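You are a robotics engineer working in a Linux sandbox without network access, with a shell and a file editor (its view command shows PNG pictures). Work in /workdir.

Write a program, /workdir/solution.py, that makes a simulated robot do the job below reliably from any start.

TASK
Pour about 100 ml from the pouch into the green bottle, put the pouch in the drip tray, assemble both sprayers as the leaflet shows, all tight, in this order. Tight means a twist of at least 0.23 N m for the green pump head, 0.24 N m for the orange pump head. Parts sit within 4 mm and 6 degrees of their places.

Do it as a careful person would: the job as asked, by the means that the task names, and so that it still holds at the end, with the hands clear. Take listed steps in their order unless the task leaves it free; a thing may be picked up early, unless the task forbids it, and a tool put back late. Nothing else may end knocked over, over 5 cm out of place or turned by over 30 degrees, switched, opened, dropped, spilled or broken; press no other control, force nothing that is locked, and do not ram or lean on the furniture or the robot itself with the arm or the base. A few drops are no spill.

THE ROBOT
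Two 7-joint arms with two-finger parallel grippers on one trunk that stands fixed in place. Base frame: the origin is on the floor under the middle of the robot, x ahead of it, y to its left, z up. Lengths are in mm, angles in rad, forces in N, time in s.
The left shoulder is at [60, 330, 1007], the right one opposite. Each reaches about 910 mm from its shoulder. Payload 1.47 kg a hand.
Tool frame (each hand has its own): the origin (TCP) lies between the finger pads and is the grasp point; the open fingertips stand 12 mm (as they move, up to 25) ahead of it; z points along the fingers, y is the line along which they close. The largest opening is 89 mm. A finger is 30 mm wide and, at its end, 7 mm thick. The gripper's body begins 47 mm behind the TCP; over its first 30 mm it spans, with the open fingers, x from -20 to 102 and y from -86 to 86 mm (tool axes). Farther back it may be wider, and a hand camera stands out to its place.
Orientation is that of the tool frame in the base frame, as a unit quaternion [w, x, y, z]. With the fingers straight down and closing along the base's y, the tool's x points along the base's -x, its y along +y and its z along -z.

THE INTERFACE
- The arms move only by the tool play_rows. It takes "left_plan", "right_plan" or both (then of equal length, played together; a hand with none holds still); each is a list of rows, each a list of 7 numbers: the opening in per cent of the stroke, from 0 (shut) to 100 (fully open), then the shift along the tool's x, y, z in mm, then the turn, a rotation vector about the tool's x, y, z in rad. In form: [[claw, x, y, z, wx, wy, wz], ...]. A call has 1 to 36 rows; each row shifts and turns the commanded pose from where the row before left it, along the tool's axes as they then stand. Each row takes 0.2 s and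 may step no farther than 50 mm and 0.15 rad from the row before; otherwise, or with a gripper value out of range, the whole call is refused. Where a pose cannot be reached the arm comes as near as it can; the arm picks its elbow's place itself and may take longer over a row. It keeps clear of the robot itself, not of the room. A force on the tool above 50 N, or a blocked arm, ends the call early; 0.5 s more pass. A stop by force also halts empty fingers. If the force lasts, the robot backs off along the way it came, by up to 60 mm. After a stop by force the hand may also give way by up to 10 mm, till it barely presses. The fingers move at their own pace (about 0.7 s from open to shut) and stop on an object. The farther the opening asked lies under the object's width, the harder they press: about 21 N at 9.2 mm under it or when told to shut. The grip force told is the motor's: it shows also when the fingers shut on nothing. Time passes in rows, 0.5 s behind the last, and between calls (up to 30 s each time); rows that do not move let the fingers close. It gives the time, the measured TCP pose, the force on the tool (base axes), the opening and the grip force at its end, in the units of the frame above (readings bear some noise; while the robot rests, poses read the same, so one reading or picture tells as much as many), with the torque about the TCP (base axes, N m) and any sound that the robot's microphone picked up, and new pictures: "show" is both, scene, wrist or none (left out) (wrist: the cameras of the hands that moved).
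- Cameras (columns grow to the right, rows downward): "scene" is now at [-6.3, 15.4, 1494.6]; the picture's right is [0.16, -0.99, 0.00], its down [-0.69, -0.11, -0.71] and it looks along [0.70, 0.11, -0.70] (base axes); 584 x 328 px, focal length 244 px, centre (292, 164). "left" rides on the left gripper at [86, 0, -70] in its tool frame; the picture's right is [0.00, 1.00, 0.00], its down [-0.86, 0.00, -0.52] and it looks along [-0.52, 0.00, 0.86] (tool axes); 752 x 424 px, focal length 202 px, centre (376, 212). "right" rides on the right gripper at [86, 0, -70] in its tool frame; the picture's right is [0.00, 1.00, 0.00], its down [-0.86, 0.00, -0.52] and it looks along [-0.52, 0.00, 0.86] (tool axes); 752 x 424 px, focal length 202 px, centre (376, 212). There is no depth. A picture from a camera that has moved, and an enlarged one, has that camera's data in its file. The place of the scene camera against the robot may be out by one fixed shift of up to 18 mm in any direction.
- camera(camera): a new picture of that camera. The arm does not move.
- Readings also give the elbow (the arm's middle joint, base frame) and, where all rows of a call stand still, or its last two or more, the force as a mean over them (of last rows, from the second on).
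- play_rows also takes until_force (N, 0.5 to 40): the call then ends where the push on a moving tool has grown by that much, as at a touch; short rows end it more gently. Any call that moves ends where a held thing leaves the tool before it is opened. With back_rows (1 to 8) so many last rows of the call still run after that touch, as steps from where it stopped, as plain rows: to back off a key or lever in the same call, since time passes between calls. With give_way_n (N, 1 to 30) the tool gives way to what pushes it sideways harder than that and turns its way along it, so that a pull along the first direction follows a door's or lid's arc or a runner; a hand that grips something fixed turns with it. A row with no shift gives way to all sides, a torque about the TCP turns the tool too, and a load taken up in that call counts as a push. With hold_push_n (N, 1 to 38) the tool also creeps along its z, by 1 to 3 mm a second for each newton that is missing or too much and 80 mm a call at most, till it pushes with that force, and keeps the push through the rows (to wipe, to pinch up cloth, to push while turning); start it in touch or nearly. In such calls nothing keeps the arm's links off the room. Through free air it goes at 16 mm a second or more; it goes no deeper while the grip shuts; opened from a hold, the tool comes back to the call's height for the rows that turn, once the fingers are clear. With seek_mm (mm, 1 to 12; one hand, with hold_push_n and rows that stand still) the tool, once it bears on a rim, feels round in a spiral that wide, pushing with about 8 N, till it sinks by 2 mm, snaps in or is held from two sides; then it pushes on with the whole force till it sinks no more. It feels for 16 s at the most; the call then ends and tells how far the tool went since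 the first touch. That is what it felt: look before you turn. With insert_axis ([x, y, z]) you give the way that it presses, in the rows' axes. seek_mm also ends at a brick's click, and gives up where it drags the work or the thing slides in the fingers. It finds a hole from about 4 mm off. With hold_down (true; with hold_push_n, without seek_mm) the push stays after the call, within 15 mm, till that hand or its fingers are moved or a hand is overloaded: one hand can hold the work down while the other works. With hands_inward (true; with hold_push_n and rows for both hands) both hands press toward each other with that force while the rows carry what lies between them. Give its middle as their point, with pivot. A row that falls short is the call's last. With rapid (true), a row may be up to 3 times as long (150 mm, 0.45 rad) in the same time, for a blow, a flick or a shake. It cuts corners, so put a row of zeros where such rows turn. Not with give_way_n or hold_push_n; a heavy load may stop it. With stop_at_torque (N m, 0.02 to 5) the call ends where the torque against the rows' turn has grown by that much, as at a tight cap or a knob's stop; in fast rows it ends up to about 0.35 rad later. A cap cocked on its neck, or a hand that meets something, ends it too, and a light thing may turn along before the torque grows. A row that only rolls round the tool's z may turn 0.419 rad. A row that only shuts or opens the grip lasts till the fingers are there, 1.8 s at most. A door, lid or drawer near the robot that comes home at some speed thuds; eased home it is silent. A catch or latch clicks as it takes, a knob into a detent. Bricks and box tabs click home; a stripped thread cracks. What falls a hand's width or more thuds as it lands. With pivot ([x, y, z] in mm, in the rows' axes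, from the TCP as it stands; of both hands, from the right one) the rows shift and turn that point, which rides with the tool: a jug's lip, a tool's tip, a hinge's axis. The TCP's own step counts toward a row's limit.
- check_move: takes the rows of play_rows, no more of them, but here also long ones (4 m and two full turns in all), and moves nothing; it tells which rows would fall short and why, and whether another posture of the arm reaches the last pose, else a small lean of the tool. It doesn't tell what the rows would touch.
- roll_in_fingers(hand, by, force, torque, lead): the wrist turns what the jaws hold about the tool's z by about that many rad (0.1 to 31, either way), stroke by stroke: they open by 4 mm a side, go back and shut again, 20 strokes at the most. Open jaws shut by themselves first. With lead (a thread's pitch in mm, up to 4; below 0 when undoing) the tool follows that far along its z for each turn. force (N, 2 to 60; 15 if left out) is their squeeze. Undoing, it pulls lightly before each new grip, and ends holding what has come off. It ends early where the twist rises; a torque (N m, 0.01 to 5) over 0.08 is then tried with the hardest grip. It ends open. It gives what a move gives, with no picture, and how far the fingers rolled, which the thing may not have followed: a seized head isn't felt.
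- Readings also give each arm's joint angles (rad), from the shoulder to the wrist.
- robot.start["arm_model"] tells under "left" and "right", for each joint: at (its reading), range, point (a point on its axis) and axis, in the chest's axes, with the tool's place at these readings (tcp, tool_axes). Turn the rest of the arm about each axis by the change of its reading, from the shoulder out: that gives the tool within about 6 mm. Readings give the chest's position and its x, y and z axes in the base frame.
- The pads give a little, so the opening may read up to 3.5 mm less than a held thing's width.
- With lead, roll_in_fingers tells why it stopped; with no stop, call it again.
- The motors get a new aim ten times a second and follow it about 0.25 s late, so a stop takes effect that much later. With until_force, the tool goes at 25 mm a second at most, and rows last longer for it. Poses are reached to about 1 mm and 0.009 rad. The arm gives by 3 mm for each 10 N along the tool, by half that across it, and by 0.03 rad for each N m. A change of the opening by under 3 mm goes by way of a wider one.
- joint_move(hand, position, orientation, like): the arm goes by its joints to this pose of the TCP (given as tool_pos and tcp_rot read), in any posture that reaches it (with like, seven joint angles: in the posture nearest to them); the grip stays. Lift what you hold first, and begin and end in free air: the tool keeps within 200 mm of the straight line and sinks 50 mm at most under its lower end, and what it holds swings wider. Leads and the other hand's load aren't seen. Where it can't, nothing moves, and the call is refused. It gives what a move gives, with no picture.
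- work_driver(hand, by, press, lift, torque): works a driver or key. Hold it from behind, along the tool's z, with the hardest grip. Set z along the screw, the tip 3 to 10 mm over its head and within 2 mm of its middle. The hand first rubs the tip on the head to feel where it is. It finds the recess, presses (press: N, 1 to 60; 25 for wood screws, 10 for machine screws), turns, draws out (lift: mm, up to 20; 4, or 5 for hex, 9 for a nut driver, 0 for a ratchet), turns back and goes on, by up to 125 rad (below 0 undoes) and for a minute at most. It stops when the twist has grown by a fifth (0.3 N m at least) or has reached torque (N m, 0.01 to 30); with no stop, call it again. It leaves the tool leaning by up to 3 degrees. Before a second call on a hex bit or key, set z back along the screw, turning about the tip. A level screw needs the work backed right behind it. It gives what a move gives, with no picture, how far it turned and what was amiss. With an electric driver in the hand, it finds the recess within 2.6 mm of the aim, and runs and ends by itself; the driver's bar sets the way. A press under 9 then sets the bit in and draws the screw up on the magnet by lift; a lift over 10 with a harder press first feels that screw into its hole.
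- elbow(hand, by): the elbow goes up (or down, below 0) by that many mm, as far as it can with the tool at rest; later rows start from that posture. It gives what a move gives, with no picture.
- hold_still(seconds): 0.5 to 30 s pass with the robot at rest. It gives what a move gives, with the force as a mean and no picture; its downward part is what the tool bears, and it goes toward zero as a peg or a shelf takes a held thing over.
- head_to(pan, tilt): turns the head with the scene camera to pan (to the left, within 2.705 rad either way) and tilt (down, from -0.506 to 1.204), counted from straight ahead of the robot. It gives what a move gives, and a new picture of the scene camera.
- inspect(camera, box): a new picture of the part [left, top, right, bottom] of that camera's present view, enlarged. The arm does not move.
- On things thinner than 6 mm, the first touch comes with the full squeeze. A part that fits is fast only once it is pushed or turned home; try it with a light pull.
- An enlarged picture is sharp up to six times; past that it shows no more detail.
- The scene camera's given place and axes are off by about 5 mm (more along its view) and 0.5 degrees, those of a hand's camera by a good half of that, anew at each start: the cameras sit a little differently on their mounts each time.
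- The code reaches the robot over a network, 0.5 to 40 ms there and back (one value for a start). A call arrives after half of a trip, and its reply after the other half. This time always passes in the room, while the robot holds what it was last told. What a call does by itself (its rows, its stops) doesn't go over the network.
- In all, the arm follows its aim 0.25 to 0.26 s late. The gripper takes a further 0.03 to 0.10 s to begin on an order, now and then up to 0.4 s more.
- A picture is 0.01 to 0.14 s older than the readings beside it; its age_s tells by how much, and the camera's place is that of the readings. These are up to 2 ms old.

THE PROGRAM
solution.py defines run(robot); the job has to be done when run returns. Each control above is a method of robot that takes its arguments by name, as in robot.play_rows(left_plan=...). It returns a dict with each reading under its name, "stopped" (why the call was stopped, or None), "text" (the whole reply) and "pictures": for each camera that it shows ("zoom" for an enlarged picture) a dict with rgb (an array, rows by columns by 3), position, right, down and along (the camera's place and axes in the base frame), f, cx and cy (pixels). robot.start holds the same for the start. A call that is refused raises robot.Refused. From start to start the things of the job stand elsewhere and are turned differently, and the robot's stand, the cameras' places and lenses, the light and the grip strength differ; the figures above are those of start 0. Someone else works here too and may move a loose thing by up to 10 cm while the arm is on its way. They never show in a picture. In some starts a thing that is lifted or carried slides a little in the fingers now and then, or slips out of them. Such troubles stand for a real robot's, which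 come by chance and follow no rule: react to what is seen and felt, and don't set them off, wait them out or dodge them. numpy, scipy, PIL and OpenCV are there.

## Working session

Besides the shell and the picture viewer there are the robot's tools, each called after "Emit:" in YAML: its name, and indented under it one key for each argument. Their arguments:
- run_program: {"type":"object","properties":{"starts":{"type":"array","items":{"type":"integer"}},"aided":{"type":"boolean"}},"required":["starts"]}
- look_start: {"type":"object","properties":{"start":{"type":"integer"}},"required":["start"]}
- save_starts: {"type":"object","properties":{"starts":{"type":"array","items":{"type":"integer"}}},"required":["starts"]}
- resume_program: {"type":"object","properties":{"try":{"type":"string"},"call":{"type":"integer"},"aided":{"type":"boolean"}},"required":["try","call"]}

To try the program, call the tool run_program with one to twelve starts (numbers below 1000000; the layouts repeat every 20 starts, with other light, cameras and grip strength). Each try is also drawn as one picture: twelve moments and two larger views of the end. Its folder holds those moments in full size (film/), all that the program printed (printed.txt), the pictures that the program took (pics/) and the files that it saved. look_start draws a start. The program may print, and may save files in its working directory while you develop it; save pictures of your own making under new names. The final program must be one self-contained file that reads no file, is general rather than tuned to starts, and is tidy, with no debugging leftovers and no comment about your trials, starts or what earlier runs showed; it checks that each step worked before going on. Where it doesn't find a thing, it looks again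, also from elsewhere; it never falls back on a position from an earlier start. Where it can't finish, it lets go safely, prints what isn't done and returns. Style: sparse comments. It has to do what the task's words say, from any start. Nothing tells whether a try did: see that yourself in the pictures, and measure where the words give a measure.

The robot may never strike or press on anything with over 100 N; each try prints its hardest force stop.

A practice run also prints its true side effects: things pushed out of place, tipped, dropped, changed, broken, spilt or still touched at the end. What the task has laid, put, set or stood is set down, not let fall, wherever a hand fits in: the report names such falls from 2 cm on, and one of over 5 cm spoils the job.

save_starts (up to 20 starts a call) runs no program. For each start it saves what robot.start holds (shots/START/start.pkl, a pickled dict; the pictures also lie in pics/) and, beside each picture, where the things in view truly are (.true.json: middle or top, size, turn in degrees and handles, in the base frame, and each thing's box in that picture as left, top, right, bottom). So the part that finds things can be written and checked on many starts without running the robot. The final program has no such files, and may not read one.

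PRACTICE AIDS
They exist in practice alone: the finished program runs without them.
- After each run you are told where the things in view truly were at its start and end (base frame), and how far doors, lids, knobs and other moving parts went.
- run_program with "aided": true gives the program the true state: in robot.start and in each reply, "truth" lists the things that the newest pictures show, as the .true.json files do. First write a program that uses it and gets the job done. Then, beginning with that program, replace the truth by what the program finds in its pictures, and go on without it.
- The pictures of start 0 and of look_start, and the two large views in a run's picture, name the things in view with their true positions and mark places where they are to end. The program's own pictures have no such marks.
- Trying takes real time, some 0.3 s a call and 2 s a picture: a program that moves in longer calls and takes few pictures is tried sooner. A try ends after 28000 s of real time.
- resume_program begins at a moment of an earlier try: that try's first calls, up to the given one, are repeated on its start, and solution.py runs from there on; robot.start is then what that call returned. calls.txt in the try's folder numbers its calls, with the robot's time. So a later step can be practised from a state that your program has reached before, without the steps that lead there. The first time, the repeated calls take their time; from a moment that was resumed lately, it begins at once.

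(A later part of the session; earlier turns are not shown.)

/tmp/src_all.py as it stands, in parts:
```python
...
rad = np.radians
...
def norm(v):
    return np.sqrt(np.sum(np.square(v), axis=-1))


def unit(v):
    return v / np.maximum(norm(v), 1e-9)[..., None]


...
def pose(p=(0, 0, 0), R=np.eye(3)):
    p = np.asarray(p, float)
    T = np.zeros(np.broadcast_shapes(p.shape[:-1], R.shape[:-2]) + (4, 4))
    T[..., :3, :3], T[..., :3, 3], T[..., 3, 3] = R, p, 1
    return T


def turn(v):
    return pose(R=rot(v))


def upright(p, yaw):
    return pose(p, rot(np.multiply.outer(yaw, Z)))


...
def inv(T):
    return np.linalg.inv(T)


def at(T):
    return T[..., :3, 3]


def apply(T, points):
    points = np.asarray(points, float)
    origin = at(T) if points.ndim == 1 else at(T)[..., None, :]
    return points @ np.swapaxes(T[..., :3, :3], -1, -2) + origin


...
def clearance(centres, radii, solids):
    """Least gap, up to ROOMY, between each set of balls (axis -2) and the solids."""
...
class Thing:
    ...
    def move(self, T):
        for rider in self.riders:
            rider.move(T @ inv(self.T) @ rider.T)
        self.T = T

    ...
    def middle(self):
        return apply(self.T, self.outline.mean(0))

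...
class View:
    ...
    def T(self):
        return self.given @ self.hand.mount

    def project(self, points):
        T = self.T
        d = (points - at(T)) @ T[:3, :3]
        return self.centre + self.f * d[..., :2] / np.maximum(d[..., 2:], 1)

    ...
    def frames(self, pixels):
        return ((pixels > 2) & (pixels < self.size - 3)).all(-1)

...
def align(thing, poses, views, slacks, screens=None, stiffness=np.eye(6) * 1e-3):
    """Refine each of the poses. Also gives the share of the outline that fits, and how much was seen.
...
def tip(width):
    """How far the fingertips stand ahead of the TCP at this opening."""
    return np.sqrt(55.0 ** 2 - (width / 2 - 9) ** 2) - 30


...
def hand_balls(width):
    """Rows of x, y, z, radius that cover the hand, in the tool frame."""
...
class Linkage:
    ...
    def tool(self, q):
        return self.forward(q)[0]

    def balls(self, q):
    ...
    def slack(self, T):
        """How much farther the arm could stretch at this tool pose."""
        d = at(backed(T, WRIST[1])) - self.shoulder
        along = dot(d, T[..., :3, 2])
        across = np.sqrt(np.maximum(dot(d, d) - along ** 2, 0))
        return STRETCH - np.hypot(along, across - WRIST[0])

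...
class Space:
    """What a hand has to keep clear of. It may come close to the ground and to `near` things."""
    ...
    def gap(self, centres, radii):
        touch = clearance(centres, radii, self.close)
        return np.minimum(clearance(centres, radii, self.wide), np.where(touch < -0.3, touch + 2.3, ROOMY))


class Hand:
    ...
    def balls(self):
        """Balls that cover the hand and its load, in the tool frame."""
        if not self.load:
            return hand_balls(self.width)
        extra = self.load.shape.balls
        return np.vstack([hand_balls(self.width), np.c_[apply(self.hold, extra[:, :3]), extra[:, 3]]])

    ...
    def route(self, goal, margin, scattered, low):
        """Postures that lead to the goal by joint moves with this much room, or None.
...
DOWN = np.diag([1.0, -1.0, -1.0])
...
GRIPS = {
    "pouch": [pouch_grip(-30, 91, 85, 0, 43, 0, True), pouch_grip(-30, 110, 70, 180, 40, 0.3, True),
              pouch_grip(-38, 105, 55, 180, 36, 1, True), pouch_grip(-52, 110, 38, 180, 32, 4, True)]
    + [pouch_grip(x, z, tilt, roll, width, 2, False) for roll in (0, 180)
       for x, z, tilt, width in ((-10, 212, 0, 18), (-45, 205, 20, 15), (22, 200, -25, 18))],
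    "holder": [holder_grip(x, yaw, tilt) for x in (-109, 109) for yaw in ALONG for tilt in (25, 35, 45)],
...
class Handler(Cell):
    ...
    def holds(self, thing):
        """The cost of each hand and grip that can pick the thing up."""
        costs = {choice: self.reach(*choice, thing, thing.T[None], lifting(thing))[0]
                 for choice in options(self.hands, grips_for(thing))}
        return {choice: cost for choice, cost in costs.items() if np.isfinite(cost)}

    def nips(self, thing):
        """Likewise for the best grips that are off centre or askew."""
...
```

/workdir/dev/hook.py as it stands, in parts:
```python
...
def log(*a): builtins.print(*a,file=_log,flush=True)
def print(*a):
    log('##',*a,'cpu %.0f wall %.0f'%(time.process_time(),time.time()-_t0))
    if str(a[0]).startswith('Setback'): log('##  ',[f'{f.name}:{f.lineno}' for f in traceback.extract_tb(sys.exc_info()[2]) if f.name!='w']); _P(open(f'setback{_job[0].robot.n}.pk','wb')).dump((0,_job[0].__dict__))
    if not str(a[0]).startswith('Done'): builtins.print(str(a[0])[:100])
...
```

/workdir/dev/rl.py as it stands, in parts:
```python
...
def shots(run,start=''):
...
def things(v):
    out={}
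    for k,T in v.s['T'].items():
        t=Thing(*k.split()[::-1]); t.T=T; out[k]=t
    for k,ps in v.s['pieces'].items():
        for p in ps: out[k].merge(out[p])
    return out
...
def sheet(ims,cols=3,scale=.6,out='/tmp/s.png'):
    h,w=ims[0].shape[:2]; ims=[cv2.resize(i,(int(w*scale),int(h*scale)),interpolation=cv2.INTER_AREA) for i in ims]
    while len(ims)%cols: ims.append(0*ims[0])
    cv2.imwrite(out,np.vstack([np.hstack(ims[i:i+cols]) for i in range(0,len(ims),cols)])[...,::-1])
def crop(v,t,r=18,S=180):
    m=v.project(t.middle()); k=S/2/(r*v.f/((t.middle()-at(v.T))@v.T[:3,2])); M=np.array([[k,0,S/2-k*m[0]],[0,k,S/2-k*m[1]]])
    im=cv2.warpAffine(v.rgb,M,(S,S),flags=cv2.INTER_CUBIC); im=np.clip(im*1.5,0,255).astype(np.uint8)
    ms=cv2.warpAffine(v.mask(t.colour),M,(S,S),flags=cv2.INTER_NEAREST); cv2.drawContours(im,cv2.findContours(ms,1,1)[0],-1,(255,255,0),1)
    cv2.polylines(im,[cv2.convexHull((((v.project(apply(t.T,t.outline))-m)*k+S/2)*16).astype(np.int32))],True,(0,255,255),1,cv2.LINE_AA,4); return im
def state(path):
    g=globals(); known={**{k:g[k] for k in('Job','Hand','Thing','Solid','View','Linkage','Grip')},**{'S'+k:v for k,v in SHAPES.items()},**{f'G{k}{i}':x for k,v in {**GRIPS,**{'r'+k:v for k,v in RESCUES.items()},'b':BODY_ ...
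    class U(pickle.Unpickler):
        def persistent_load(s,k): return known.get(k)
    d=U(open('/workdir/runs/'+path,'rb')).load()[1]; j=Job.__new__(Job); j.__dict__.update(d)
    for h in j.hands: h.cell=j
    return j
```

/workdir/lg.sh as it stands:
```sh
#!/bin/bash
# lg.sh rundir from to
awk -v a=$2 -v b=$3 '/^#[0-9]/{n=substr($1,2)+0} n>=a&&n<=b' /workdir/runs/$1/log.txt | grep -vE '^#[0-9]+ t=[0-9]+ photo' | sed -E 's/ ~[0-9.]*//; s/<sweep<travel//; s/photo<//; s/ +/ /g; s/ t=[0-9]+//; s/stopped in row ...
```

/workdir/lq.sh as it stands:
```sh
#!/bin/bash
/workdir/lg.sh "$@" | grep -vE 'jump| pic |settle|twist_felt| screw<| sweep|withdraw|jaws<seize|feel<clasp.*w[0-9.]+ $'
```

View /tmp/s.png

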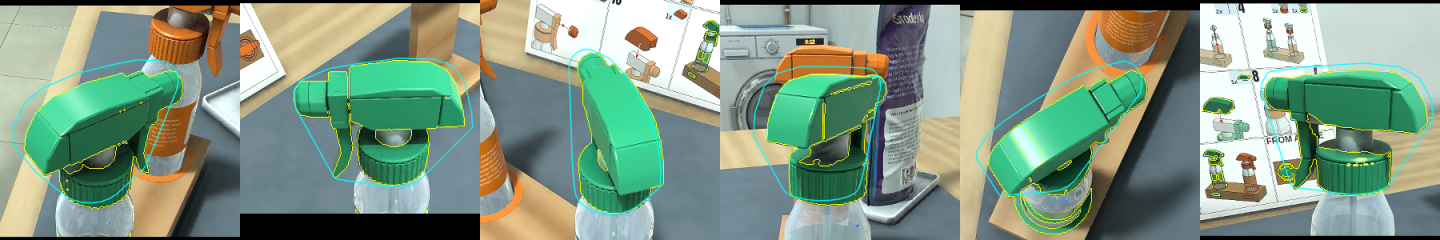

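```bash
cd /workdir; grep -h 'restudy green head\|== mount\|examine green' runs/052_start53/log.txt | sed -E 's/ +/ /g; s/ age 0//g' | cut -c1-150; ./py <<'E'
V=shots(52,53); vs=[v for v in V.values() if 1751<v.n<=1775]; ims=[]
W=things(vs[-1]); t=W['green head']
print(t.T,np.linalg.det(t.T)); print(t.outline.min(0),t.outline.max(0))
for k in('trigger','nozzle','hood'): print(at(inv(t.T)@W['green '+k].T))
print([(v.hand.name,round(v.f),norm(at(v.T)-t.middle()).round()) for v in vs])
for k,v in vs[0].s['truth'].items():
    if 'green' in k: print(k,v[0]['centre'],v[0].get('size'),v[0].get('tilt'))
P,q=align(t,t.T[None],vs,np.geomspace(12,3,8),scr(W,'green head')); print(q,inv(t.T)@P[0])
t.move(P[0]); sheet([crop(v,t,65,300) for v in vs],6,.8)
E
```

```text
== mount [ 0.53 0.57 -5.21] [-2.83 -4.59 -1.94] [70. 81. 83.]
== mount [-3.81 0.58 -1.25] [-1.2 -2. -1.38] [70. 83. 86.]
== examine green bottle err [0. 0.2 0.4 0. 0.1] tilt 0 in hand [ 0.7 0. -0.6] [ 0. -0. -0.]
== examine green bottle err [-0. 0.3 0.4 0. 0.4] tilt 0 holder err [ 0.2 -0.7 -0. 0.1 0. ] tilt 0 in hand [-0.4 0. -0. ] [-0. 0.5 -0. ]
== examine green head err [-0.7 -1. -1. 0.4 0.5] tilt 0 green bottle err [ 1.4 1. -0. 0. 0. ] tilt 0 in hand [-1.5 0. 0.5] [0. 0.6 0. ]
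== restudy green head err [-0.3 -0.6 -0.3 -1.4 0. ] tilt 0
== examine green trigger err [-0.8 0.2 -0.4 1.5 -2.3] tilt 94 green head err [-0.3 -0.6 -0.3 -1.4 0. ] tilt 0 in hand [-0.6 0. 2.3] [0. 1.8 0. ]
== restudy green head err [ 0.2 -0.5 1.1 0.5 0.2] tilt 0
== restudy green head err [-1.1 0.7 1. 0.4 0.1] tilt 0
== restudy green head err [-1. 0.2 1. 0.4 0.1] tilt 0
== examine green nozzle err [-0.2 1. 0.7 0. 0.1] tilt 90 green head err [-1. 0.2 1. 0.4 0.1] tilt 0 in hand [-0.8 0.2 -0. ] [-0. -0.1 0. ]
== restudy green head err [-1. 0.5 1.3 0.3 0.1] tilt 0
== restudy green head err [ 0. -1.3 1.3 -0.3 0.2] tilt 0
== restudy green head err [-0.9 0.2 2.2 0.2 0.3] tilt 0
== examine green hood err [-0.2 0.4 -0.2 -0.1 -0.5] tilt 1 green head err [-0.9 0.2 2.2 0.2 0.3] tilt 0 in hand [-1. 0.2 1.9] [-0. -0.1 0. ]
[[   0.74   -0.67    0.    586.36]
 [   0.67    0.74    0.   -110.5 ]
 [  -0.     -0.      1.    894.19]
 [   0.      0.      0.      1.  ]] 1.000000000000002
[-39.2 -21.   -7.3] [51.3 21.  58. ]
[24.  -0.  23.3]
[34.3  0.  44.4]
[-9.   0.  33.5]
[('right', 758, np.float64(242.0)), ('right', 815, np.float64(234.0)), ('right', 707, np.float64(246.0)), ('right', 749, np.float64(246.0)), ('right', 744, np.float64(240.0)), ('right', 752, np.float64(239.0))]
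green bottle [590.0, -112.0, 832.0] [52.0, 52.0, 150.0] 0
green pump head [590.0, -111.0, 918.0] [46.0, 42.0, 52.0] 0
green trigger lever [613.0, -91.0, 914.0] [63.0, 19.0, 14.0] 90
green nozzle [622.0, -83.0, 936.0] [18.0, 18.0, 17.0] 90
green sprayer hood [584.0, -117.0, 937.0] [61.0, 23.0, 25.0] 0
[0.7] [[ 1.   -0.    0.02  2.28]
 [ 0.    1.   -0.01 -3.28]
 [-0.02  0.01  1.   -3.33]
 [ 0.    0.    0.    1.  ]]
```

View /tmp/s.png

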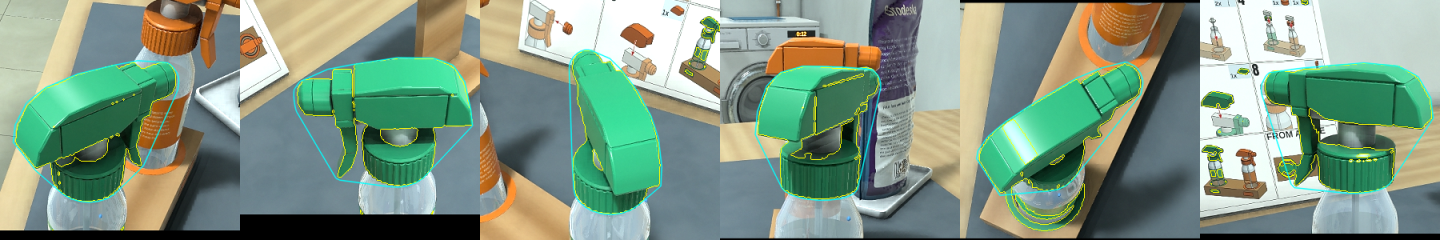

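```bash
cd /workdir; ./py <<'E'
ims=[]
for s,a,b in ((55,1276,1400),(59,1617,1740)):
    V=shots(52,s); vs=[v for v in V.values() if a<v.n<=b]
    W=things(vs[0]); st=W['stand']; c=at(st.T)+[20,0,70]
    vs=[v for v in vs if v.frames(v.project(c+np.array([[0,0,-70],[0,0,80]]))).all()]
    pick=[]
    for v in vs:
        d=unit(at(v.T)-c)
        if all(d@e<.9 for e,_ in pick): pick.append((d,v))
    for _,v in pick[:4]:
        m=v.project(c); S=330; k=S/2/(130*v.f/((c-at(v.T))@v.T[:3,2])); M=np.array([[k,0,S/2-k*m[0]],[0,k,S/2-k*m[1]]]); im=cv2.warpAffine(v.rgb,M,(S,S),flags=cv2.INTER_CUBIC)
        for z in (0,159): cv2.polylines(im,[((v.project(apply(st.T,[[-48,-32,z],[48,-32,z],[48,32,z],[-48,32,z]]))-m)*k+S/2).astype(np.int32)],True,(0,255,255),1)
        ims.append(im)
sheet(ims,4,1)
E
sed -n 60,170p dev/src/40_kin.py
```

```text
        flip = np.sign(model["axis"][0][2])
        self.signs = np.array([flip, 1, flip, 1, flip, 1, flip])
        self.low, self.high = np.array(model["range"]).T

    def forward(self, q):
        """Tool pose, and a point on and the direction of each joint's axis."""
        x, y, z, shoulder = (np.broadcast_to(v, q.shape[:-1] + (3,))
                             for v in (X, Y, Z, self.shoulder))
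        directions = [z]
        x, y = spin(x, y, q[..., 0])
        z, x = spin(z, x, q[..., 1])
        directions += [y, z]
        x, y = spin(x, y, q[..., 2])
        elbow = shoulder + UPPER[0] * x + UPPER[1] * z
        z, x = spin(z, x, q[..., 3])
        directions += [y, z]
        wrist = elbow - FORE[0] * x + FORE[1] * z
        x, y = spin(x, y, q[..., 4])
        z, x = spin(z, x, q[..., 5])
        directions += [y, z]
        tcp = wrist - WRIST[0] * x + WRIST[1] * z
        x, y = spin(-x, -y, q[..., 6])
        points = np.stack([shoulder, shoulder, shoulder, elbow, wrist, wrist, tcp], -2)
        return pose(tcp, np.stack([x, y, z], -1)), points, np.stack(directions, -2)

    def tool(self, q):
        return self.forward(q)[0]

    def balls(self, q):
        T, points, directions = self.forward(q)
        elbow, wrist = points[..., 3, :], points[..., 4, :]
        hinge, fore, side = (directions[..., i, :] for i in (3, 4, 5))
        balls = [(wrist - a * fore - b * side, r) for a, b, r in (
            (0, 0, 58), (0, 48, 56), (58, 68, 56), (115, 50, 58), (80, 0, 52), (165, 0, 58),
            (230, 0, 60), (300, 0, 66))]
        balls += [((wrist + at(backed(T, WRIST[1] + 15))) / 2, 60), (elbow, 75),
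                  (elbow - 70 * hinge, 70), ((elbow + self.shoulder) / 2, 80)]
        return np.stack([c for c, _ in balls], -2), np.array([r for _, r in balls], float)

    def solids(self, q):
        _, points, directions = self.forward(q)
        elbow, wrist = points[3:5]
        hinge, fore, side = directions[3:6]
        return [rod(wrist + 35 * side, wrist - 95 * side, 50), rod(wrist, wrist - 370 * fore, 55),
                rod(wrist - 65 * side, wrist - 65 * side - 150 * fore, 48),
                rod(elbow + 55 * hinge, elbow - 120 * hinge, 70), rod(self.shoulder, elbow, 80)]

    def slack(self, T):
        """How much farther the arm could stretch at this tool pose."""
        d = at(backed(T, WRIST[1])) - self.shoulder
        along = dot(d, T[..., :3, 2])
        across = np.sqrt(np.maximum(dot(d, d) - along ** 2, 0))
        return STRETCH - np.hypot(along, across - WRIST[0])

    def postures(self, T, count=3):
        """The most comfortable distinct joint vectors for each pose, and their costs."""
        T = T[:, None]
        q7 = np.tile(np.linspace(-2.9, 2.9, 49), 2)
        branch = np.repeat([1, -1], 49)
        x6, y6 = spin(-T[..., :3, 0], -T[..., :3, 1], -q7)
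        d = at(backed(T, WRIST[1])) + WRIST[0] * x6 - self.shoulder
        span, d = norm(d), unit(d)
        upper, fore = np.hypot(*UPPER), np.hypot(*FORE)
        bend = np.arccos(np.clip((span ** 2 - upper ** 2 - fore ** 2) / (2 * upper * fore), -1, 1))
        q4 = bend + np.arctan2(*UPPER) + np.arctan2(*FORE)
        dip = np.arctan2(upper * np.sin(bend), fore + upper * np.cos(bend)) + np.arctan2(*FORE)
        left = unit(np.cross(Z, d))
        up = np.cross(d, left)
        a, b = dot(up, y6), dot(left, y6)
        ratio = dot(d, y6) / np.tan(dip) / np.maximum(np.hypot(a, b), 1e-9)
        swivel = wrap(np.arctan2(b, a) + branch * np.arccos(np.clip(ratio, -1, 1)))
        up, y4 = spin(up, left, swivel)
        z5 = spin(d, up, -dip)[0]
        z3 = spin(d, up, q4 - dip)[0]
        y2 = unit(np.cross(Z, z3))
        y2 = y2 * np.sign(dot(y2, y4 + left))[..., None]
        q = np.stack([swing(Y, y2, Z), swing(Z, z3, y2), swing(y2, y4, z3), q4, swing(y4, y6, z5),
                      swing(z5, T[..., :3, 2], y6), np.broadcast_to(q7, q4.shape)], -1)
        margin = np.minimum(q - self.low, self.high - q).min(-1)
        cost = (swivel ** 2 + q ** 2 @ [0, 0, 0.2, 0, 0.08, 0, 0.08]
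                + (q[..., 5] < UNBENT + 0.05) * (2.5 - q[..., 5] * (1 + 0.3 * q[..., 4] ** 2))
                + 5 * np.maximum(q4 - 2.4, 0)
                + 3 * np.maximum(0.4 - margin, 0) + np.maximum(span - STRETCH + 25, 0) / 25)
        cost[(np.abs(ratio) > 1) | (span > STRETCH) | (span < 230) | (margin < 0.1)
             | (np.abs(swivel) > 1.6) | (q[..., 5] > 2.3)] = np.inf
        rows, picks, costs = np.arange(len(q)), [], []
        for _ in range(count):
            best = cost.argmin(1)
            picks.append(q[rows, best])
            costs.append(cost[rows, best])
            cost[np.abs(q - picks[-1][:, None])[..., 4:].max(-1) < 0.45] = np.inf
        return np.stack(picks, 1), np.stack(costs, 1)

    def track(self, q, path):
        """Joint paths that follow the tool paths as the controller does, and which are sound."""
        out, sound = [q], np.ones(len(q), bool)
        for k in range(1, path.shape[1]):
            errors = []
            for _ in range(3):
                T, points, directions = self.forward(q)
                e = np.hstack([(at(path[:, k]) - at(T)) / 300,
                               np.cross(T[:, :3, :3], path[:, k, :3, :3], axis=1).sum(2) / 2])
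                J = np.concatenate([np.cross(directions, at(T)[:, None] - points) / 300,
                                    directions], -1)
                gram = np.swapaxes(J, 1, 2) @ J + 1e-4 * np.eye(6)
                q = q + np.clip((J @ np.linalg.solve(gram, e[..., None]))[..., 0], -0.5, 0.5)
                errors.append(norm(e))
            sound &= (errors[-1] < 0.004) & (np.abs(q - out[-1]).max(1) < 9 * errors[0] + 0.02)
            sound &= np.minimum(q - self.low, self.high - q).min(1) > 0.08
            out.append(q)
        return np.stack(out, 1), sound
```

View /tmp/s.png

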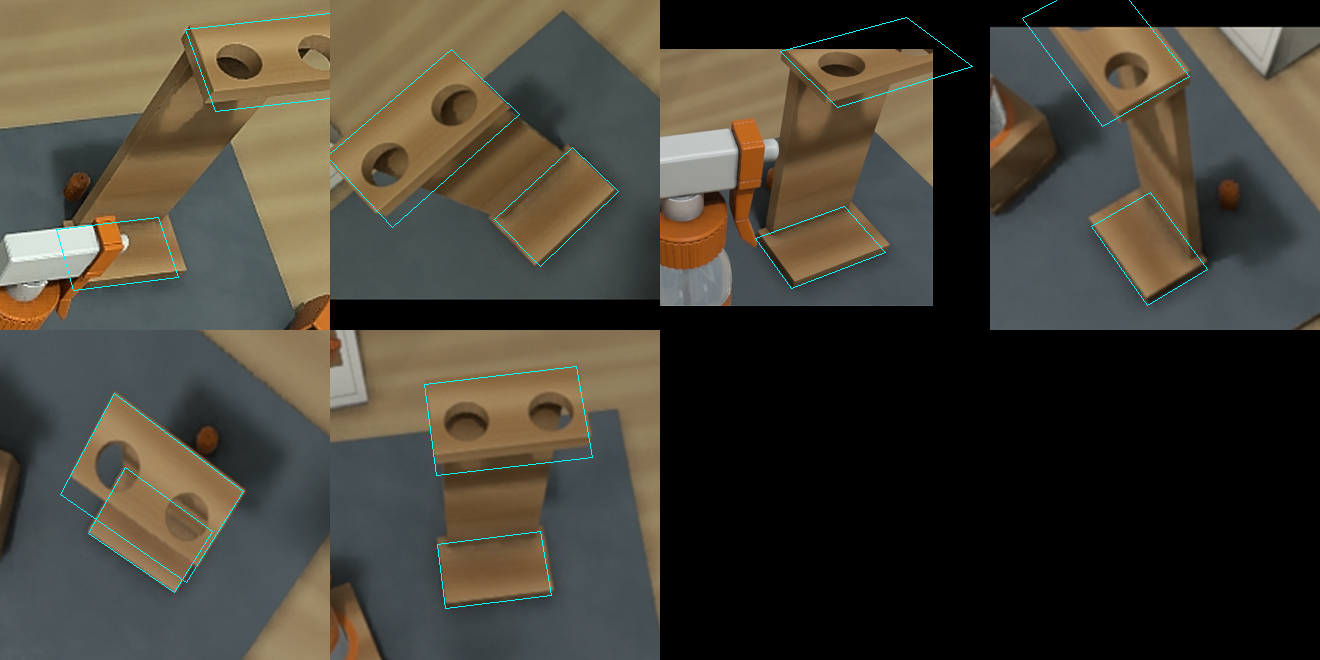

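```bash
cd /workdir; ./py <<'E'
for p in ('052_start55/setback1296.pk','052_start59/setback1637.pk','052_start55/state2.pk','052_start59/state2.pk'):
    j=state(p); thing=j.parts['nozzle','orange']; print(p,at(thing.T),thing.T[:3,2],at(j.stand.T))
    hand=j.hands[1]; c=apply(thing.T,8.5*Z); sp=Space(hand,skip=[thing],alone=True)
    edge, yaw, roll, tilt = map(np.array, zip(*itertools.product((-12,0,12), rad(range(0, 360, 10)), rad(range(-40,41,10)), rad(range(-70, 71, 5)))))
    T = pose(c) @ upright(0 * Z, yaw) @ turn(np.outer(roll, X)) @ turn(np.outer(tilt, Y)) @ pose(np.outer(edge, X) + (tip(18) - 4) * Z, DOWN)
    ok=np.flatnonzero(hand.link.slack(T)>0); b=hand_balls(30)
    g=sp.gap(apply(T[ok],b[:,:3]),b[:,3])
    for r in range(0,41,10):
        m=np.abs(np.abs(np.degrees(roll[ok]))-r)<1; i=ok[m][g[m].argmax()]
        print('  roll',r,'n>2:',(g[m]>2).sum(),'best %.1f'%g[m].max(),edge[i],np.degrees([yaw[i],roll[i],tilt[i]]),'z',T[i,:3,2],'y.axis %.2f'%(T[i,:3,1]@thing.T[:3,2]),'slack %.0f'%hand.link.slack(T[i]))
E
```

```text
052_start55/setback1296.pk [ 827.31 -244.19  749.  ] [0. 0. 1.] [ 759.17 -269.5   749.  ]
  roll 0 n>2: 0 best -27.2 -12 [310.   0. -50.] z [ 0.49 -0.59 -0.64] y.axis -0.00 slack 28
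  roll 10 n>2: 0 best -12.3 -12 [300.  10. -65.] z [ 0.52 -0.75 -0.42] y.axis -0.17 slack 5
  roll 20 n>2: 0 best -9.2 12 [100. -20.  35.] z [ 0.38 -0.52 -0.77] y.axis 0.34 slack 5
  roll 30 n>2: 0 best -6.4 12 [ 90. -30.  30.] z [ 0.43 -0.5  -0.75] y.axis 0.50 slack 16
  roll 40 n>2: 0 best -4.7 12 [ 30. -40.  -5.] z [ 0.4  -0.51 -0.76] y.axis 0.64 slack 2
052_start59/setback1637.pk [ 796.19 -272.82  749.  ] [ 0. -0.  1.] [ 710.43 -270.66  749.  ]
  roll 0 n>2: 0 best -7.0 -12 [230.   0.  10.] z [ 0.11  0.13 -0.98] y.axis -0.00 slack 1
  roll 10 n>2: 0 best -5.8 -12 [ 90. -10. -40.] z [ 0.13  0.64 -0.75] y.axis 0.17 slack 1
  roll 20 n>2: 0 best -3.2 -12 [210. -20.  20.] z [ 0.14  0.45 -0.88] y.axis 0.34 slack 2
  roll 30 n>2: 0 best -1.7 -12 [230. -30.  45.] z [ 0.18  0.77 -0.61] y.axis 0.50 slack 1
  roll 40 n>2: 0 best -4.4 12 [ 50.  40. -55.] z [ 0.24  0.86 -0.44] y.axis -0.64 slack 3
052_start55/state2.pk [ 827.68 -245.1   749.  ] [ 0. -0.  1.] [ 759.13 -269.68  749.  ]
  roll 0 n>2: 0 best -22.8 -12 [310.   0. -65.] z [ 0.58 -0.69 -0.42] y.axis -0.00 slack 28
  roll 10 n>2: 0 best -13.1 -12 [300.  10. -65.] z [ 0.52 -0.75 -0.42] y.axis -0.17 slack 5
  roll 20 n>2: 0 best -10.0 12 [100. -20.  35.] z [ 0.38 -0.52 -0.77] y.axis 0.34 slack 4
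  roll 30 n>2: 0 best -7.2 12 [ 90. -30.  30.] z [ 0.43 -0.5  -0.75] y.axis 0.50 slack 16
  roll 40 n>2: 0 best -4.7 12 [ 40. -40.   0.] z [ 0.41 -0.49 -0.77] y.axis 0.64 slack 8
052_start59/state2.pk [ 797.36 -272.87  749.  ] [ 0. -0.  1.] [ 710.41 -270.59  749.  ]
  roll 0 n>2: 0 best -5.8 12 [320.   0. -10.] z [ 0.13 -0.11 -0.98] y.axis -0.00 slack 0
  roll 10 n>2: 0 best -5.8 -12 [210. -10.  15.] z [ 0.14  0.27 -0.95] y.axis 0.17 slack 5
  roll 20 n>2: 0 best -2.1 -12 [210. -20.  20.] z [ 0.14  0.45 -0.88] y.axis 0.34 slack 1
  roll 30 n>2: 0 best -1.8 -12 [220. -30.  35.] z [ 0.18  0.68 -0.71] y.axis 0.50 slack 3
  roll 40 n>2: 0 best -4.4 12 [ 50.  40. -55.] z [ 0.24  0.86 -0.44] y.axis -0.64 slack 2
```

```bash
cd /workdir; for s in 59 47 50; do echo "-- $s"; grep -B4 'Setback: the fingers met' runs/052_start$s/log.txt | grep -v 'jump\|^--\|fit\| pic \|Setback' | sed -E 's/ t=[0-9]+//; s/ ~[0-9.]+//; s/ +/ /g; s/\((left|right) hand\): the force on the tool changed//; s/<clasp<seize//' | cut -c1-130; done; ./lq.sh 052_start59 1105 1165 140 | grep -v ' fit\|examine' | cut -c1-110 | tail -32
```

```text
-- 59
== confirm orange trigger err [-0.3 -0.2 -0. 0.4 0. ] tilt 0 age 0
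#1201 settle R [494.1 -223.4 812.8] F[-0.2 -0.6 0.3] Tz0.01 w35.3 
#1202 feel R [493.2 -223.3 771.7] F[-1.4 -0.3 1.5] Tz0.01 w34.7 stopped in row 9  by as much as was asked; the commanded pose now 
== confirm orange trigger err [-0.2 -0.4 -0. 0.5 0. ] tilt 0 age 0
#1293 settle R [494.1 -222.7 812.8] F[0.1 -0.4 0.9] Tz-0.01 w35.4 
#1294 feel R [494.0 -223.2 772.9] F[-0.3 -1.4 1.0] Tz0.0 w34.8 stopped in row 10  by as much as was asked; the commanded pose now 
== confirm orange trigger err [-0.5 -0.3 -0. 0.6 0. ] tilt 0 age 0
#1389 settle R [493.7 -223.7 813.2] F[-0.6 0.5 0.1] Tz0.02 w35.2 
#1390 feel R [493.3 -223.1 771.6] F[-0.7 0.3 1.0] Tz0.02 w34.8 stopped in row 9  by as much as was asked; the commanded pose now l
== confirm orange trigger err [-0.4 -0.3 -0. 0.5 0. ] tilt 0 age 0
#1485 settle R [493.8 -223.3 813.1] F[-0.7 0.4 -0.1] Tz0.02 w35.4 
#1486 feel R [493.4 -223.2 772.4] F[-0.1 1.0 0.4] Tz0.02 w35.4 stopped in row 10  by as much as was asked; the commanded pose now 
-- 47
== confirm green nozzle err [-0.8 -0.9 1.5 0. 0.2] tilt 0 age 0
#1094 settle L [664.4 289.1 807.4] F[0.0 -0.4 0.3] Tz0.03 w34.3 
#1095 feel L [696.1 293.2 776.8] F[0.1 0.6 0.3] Tz0.01 w34.3 stopped in row 10  by as much as was asked; the commanded pose now li
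-- 50
== confirm orange hood err [0.5 0.2 0.2 0.2 0. ] tilt 0 age 0
#94 settle R [759.5 -423.0 813.2] F[0.7 -0.3 0.4] Tz0.01 w54.6 
#95 feel R [767.5 -402.1 775.5] F[0.3 0.7 0.7] Tz0.03 w54.6 stopped in row 10  by as much as was asked; the commanded pose now lie
#1118 feel<insert L [612.2 30.0 958.4] F[0.3 0.2 1.5] Tz-0.01 w23.3 TOUCH 
#1119 press_home<snap_on L [612.0 29.9 958.2] F[0.9 0.5 4.5] Tz-0.02 w23.3 
#1120 press_home<snap_on L [611.7 29.9 958.1] F[0.5 -0.2 6.3] Tz0.02 w23.3 
#1121 press_home<snap_on L [612.3 29.6 958.0] F[0.4 0.4 7.9] Tz0.04 w23.3 
#1122 press_home<snap_on L [612.3 29.9 958.0] F[-0.6 -0.4 10.1] Tz-0.01 w23.3 
#1123 press_home<snap_on L [613.0 29.4 958.0] F[-0.4 1.0 12.9] Tz0.0 w23.3 
#1124 press_home<snap_on L [613.2 29.4 957.8] F[-0.5 0.9 14.1] Tz0.04 w23.3 
#1125 press_home<snap_on L [613.5 29.3 957.6] F[-0.8 0.1 17.6] Tz0.02 w23.3 
#1126 press_home<snap_on L [614.0 29.3 957.8] F[-1.2 0.7 17.8] Tz0.03 w23.3 
#1127 press_home<snap_on L [614.4 29.2 957.6] F[-1.3 1.9 21.1] Tz-0.01 w23.3 
#1128 press_home<snap_on L [614.4 29.0 957.3] F[-0.56 0.96 20.72] Tz0.02 w23.3 R [436.4 31.8 993.4] F[-0.19 0.
#1129 press_home<snap_on L [610.8 30.5 962.4] F[0.1 -0.6 0.3] Tz-0.02 w23.3 
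#1130 press_home<snap_on L [610.8 30.6 962.4] F[0.07 -0.04 -0.13] Tz-0.01 w23.3 R [436.8 31.8 993.2] F[-0.01 -
## Setback: the green hood has not snapped in. cpu 91 wall 3982
## ['attempt:2146', 'snap_on:2111', 'press_home:2078']
#1145 feel<insert L [611.8 29.0 977.5] F[0.1 0.2 1.2] Tz0.02 w23.3 TOUCH 
#1146 insert<snap_on L [610.9 29.4 980.6] F[0.1 -0.5 -0.2] Tz0.0 w23.3 
#1150 feel<insert L [612.0 29.8 958.6] F[0.3 -0.3 -0.3] Tz-0.04 w23.3 heard: snap | TOUCH 
!! moved green pump head by [ 2. -3. 0.] tilt 0>1 yaw 165.0
!! moved green nozzle by [ 2. -2. 1.] tilt 98>96 yaw 76.0
#1151 press_home<snap_on L [611.9 29.8 958.7] F[0.17 0.06 0.25] Tz-0.01 w23.3 R [555.2 -125.8 955.0] F[-0.01 0
#1152 press_home<snap_on L [612.2 29.8 958.7] F[-0.5 0.7 1.7] Tz0.0 w23.3 
#1153 jaws<let_go L [611.9 29.7 957.4] F[-0.01 0.01 0.66] Tz-0.01 w38.3 
!! moved green bottle by [-2. 2. 0.] tilt 1>0 yaw 123.0
!! moved green pump head by [-4. 2. 0.] tilt 1>0 yaw 165.0
!! moved green nozzle by [-4. 2. -1.] tilt 96>97 yaw 76.0
#1155 run<run<<module> L [612.7 29.3 1002.2] F[-0.09 0.13 -0.02] Tz0.01 w38.3 R [555.2 -125.8 955.0] F[0.11 0.
## STEP 12 snap_on trigger orange at call 1155
== restudy orange head err [ 0.6 -0.5 -0.3 -0.8 0. ] tilt 0
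```

```bash
cd /workdir; grep -h 'green nozzle' runs/052_start47/log.txt | grep -v ' rec\| fit' | sed -E 's/ +/ /g' | cut -c1-100 | head -14; ./py <<'E'
j=state('052_start47/setback1203.pk'); t=j.parts['nozzle','green']; print(t.T[:3],[ (h.name,GRIPS['nozzle'].index(g),c) for (h,g),c in j.holds(t).items()],j.nips(t).values(),at(j.pouch.T),at(j.holder.T))
j=state('052_start47/state2.pk'); t=j.parts['nozzle','green']; print(t.T[:3,3],[ (h.name,GRIPS['nozzle'].index(g),c) for (h,g),c in j.holds(t).items()])
for p,i in (('052_start59/setback402.pk',1),('052_start50/setback820.pk',0)):
    j=state(p); h=j.hands[i]; print(p,h.q,at(h.T),h.T[:3,2],h.other.q,at(h.other.T)); sp=Space(h); b=h.balls()
    for q in (h.q,h.rest): print('  gap',clearance(apply(h.link.tool(q),b[:,:3]),b[:,3],sp.close+sp.wide),clearance(*h.link.balls(q),sp.close+sp.wide))
    print([bool(h.route(h.rest,6,120,False)) for _ in range(4)],[bool(h.other.route(h.other.rest,6,120,False)) for _ in range(2)])
E
```

```text
== survey green nozzle err [ -1.6 -0.5 0.6 0. 180. ] tilt 0 age 0
== survey green nozzle err [ -1.7 -0.7 0.6 0. 180. ] tilt 0 age 0
== survey green nozzle err [-0.2 -0.7 0.9 0. 90. ] tilt 0 age 0
== study green nozzle err [-0.6 -0.9 1.5 0. 0.2] tilt 0 age 0
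== confirm green nozzle err [-0.8 -0.9 1.5 0. 0.2] tilt 0 age 0
## Setback: the fingers met something on their way to the green nozzle. cpu 93 wall 3866
== survey green nozzle err [ -1.4 -0.8 0.6 0. 180. ] tilt 0 age 0
== study green nozzle err [-0.7 -0.8 1.4 0. 0.8] tilt 0 age 0
## Setback: no hand can get hold of the green nozzle. cpu 104 wall 4073
== survey green nozzle err [-0.3 -0.1 0.9 0. 90. ] tilt 0 age 0
== study green nozzle err [-0.5 -0.8 1.3 0. 0.3] tilt 0 age 0
## Setback: no hand can get hold of the green nozzle. cpu 116 wall 4299
== survey green nozzle err [-0.7 0.1 0.9 0. 90. ] tilt 0 age 0
== study green nozzle err [-0.6 -0.7 1.6 0. 0.6] tilt 0 age 0
[[  1.    -0.05  -0.01 717.35]
 [  0.05   1.    -0.01 296.21]
 [  0.01   0.01   1.   750.  ]] [('left', 0, np.float64(1.2242654756103442)), ('left', 3, np.float64(2.2871351218340394)), ('left', 4, np.float64(1.7683544850633681)), ('left', 5, np.float64(1.4794089568146602)), ('left', 6, np.float64(2.112755436933255))] dict_values([np.float64(0.46327131257907406)]) [804.17 397.32 753.07] [606.06  57.38 749.  ]
[716.38 296.47 766.  ] [('left', 7, np.float64(2.920372631996333)), ('left', 8, np.float64(2.6409335557314546))]
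052_start59/setback402.pk [ 1.13  0.47  0.13  1.97 -1.2   1.31  2.41] [400.8  70.4 866.8] [ 0.79 -0.37 -0.48] [-0.63  0.41  0.05  1.55 -0.02  1.19 -0.13] [546.7   2.4 951.1]
  gap 16.116941690037862 20.0
  gap 20.0 20.0
[True, True, True, False] [True, True]
052_start50/setback820.pk [-1.    0.8  -0.04  1.41  1.    1.53 -2.29] [517.7 -46.3 867.5] [ 0.56  0.67 -0.48] [ 0.73  0.3  -0.1   1.89 -0.12  0.34  0.22] [595.2  62.2 976.5]
  gap 20.0 1.5446091473112347
  gap 20.0 20.0
[True, True, True, False] [True, True]
```

```bash
cd /workdir; python3 - <<'E'
import re,glob,collections
W=collections.defaultdict(lambda:[0,0,0])
for f in glob.glob('runs/052_start*/log.txt'):
    t0=0
    for l in open(f):
        m=re.match(r'#\d+ t=(\d+) (\w+)<(\w+)\S* ~([\d.]+)',l)
        if m: k=m[2]+('<'+m[3] if m[2] in('photo','feel') else ''); W[k][0]+=1; W[k][1]+=float(m[4]); W[k][2]+=int(m[1])-t0; t0=int(m[1])
        m=re.match(r'#\d+ pic \w+ \w+<(\w+)\S* ~([\d.]+)',l)
        if m: W['pic '+m[1]][0]+=1; W['pic '+m[1]][1]+=float(m[2])
for k,v in sorted(W.items(),key=lambda x:-x[1][1])[:16]: print(k,[round(x/12) for x in v])
print(sum(v[1] for v in W.values())/12)
E
for r in runs/04[3-9]_* runs/051_*; do [ -f $r/log.txt ] && echo -n "${r#runs/}:$(awk '/jump</{match($0,/~[0-9.]+/); s+=substr($0,RSTART+1,RLENGTH-1); n++} END{if(n)printf "%.1f", s/n}' $r/log.txt) "; done; nproc
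```

```text
jump [512, 1598, 1362]
photo<level [44, 570, 45]
tip_to [35, 330, 28]
screw [22, 227, 63]
jaws [86, 175, 98]
photo<closeups [122, 136, 124]
pic closeups [122, 131, 0]
pic tour [112, 126, 0]
photo<tour [112, 121, 115]
pic level [44, 103, 0]
twist_felt [30, 93, 30]
weigh [2, 89, 49]
feel<insert [12, 88, 40]
withdraw [40, 80, 52]
settle [52, 74, 47]
feel<clasp [25, 67, 63]
4308.0166666666655
043_start21: 044_start11: 045_start11:0.0 046_start0:2.4 046_start10:1.8 046_start11:2.4 046_start18:2.9 046_start3:1.9 046_start7:2.5 047_start0:3.2 047_start10:3.7 047_start11:3.0 047_start15:2.8 047_start16:3.0 047_start18:3.4 047_start3:2.9 047_start7:2.4 048_start0:1.8 048_start1:1.9 048_start10:1.7 048_start11:2.0 048_start15:2.4 048_start16:1.8 048_start18:2.0 048_start3:2.2 048_start6:1.7 048_start7:1.9 048_start8:1.8 048_start9:3.8 049_start3:4.1 2
```

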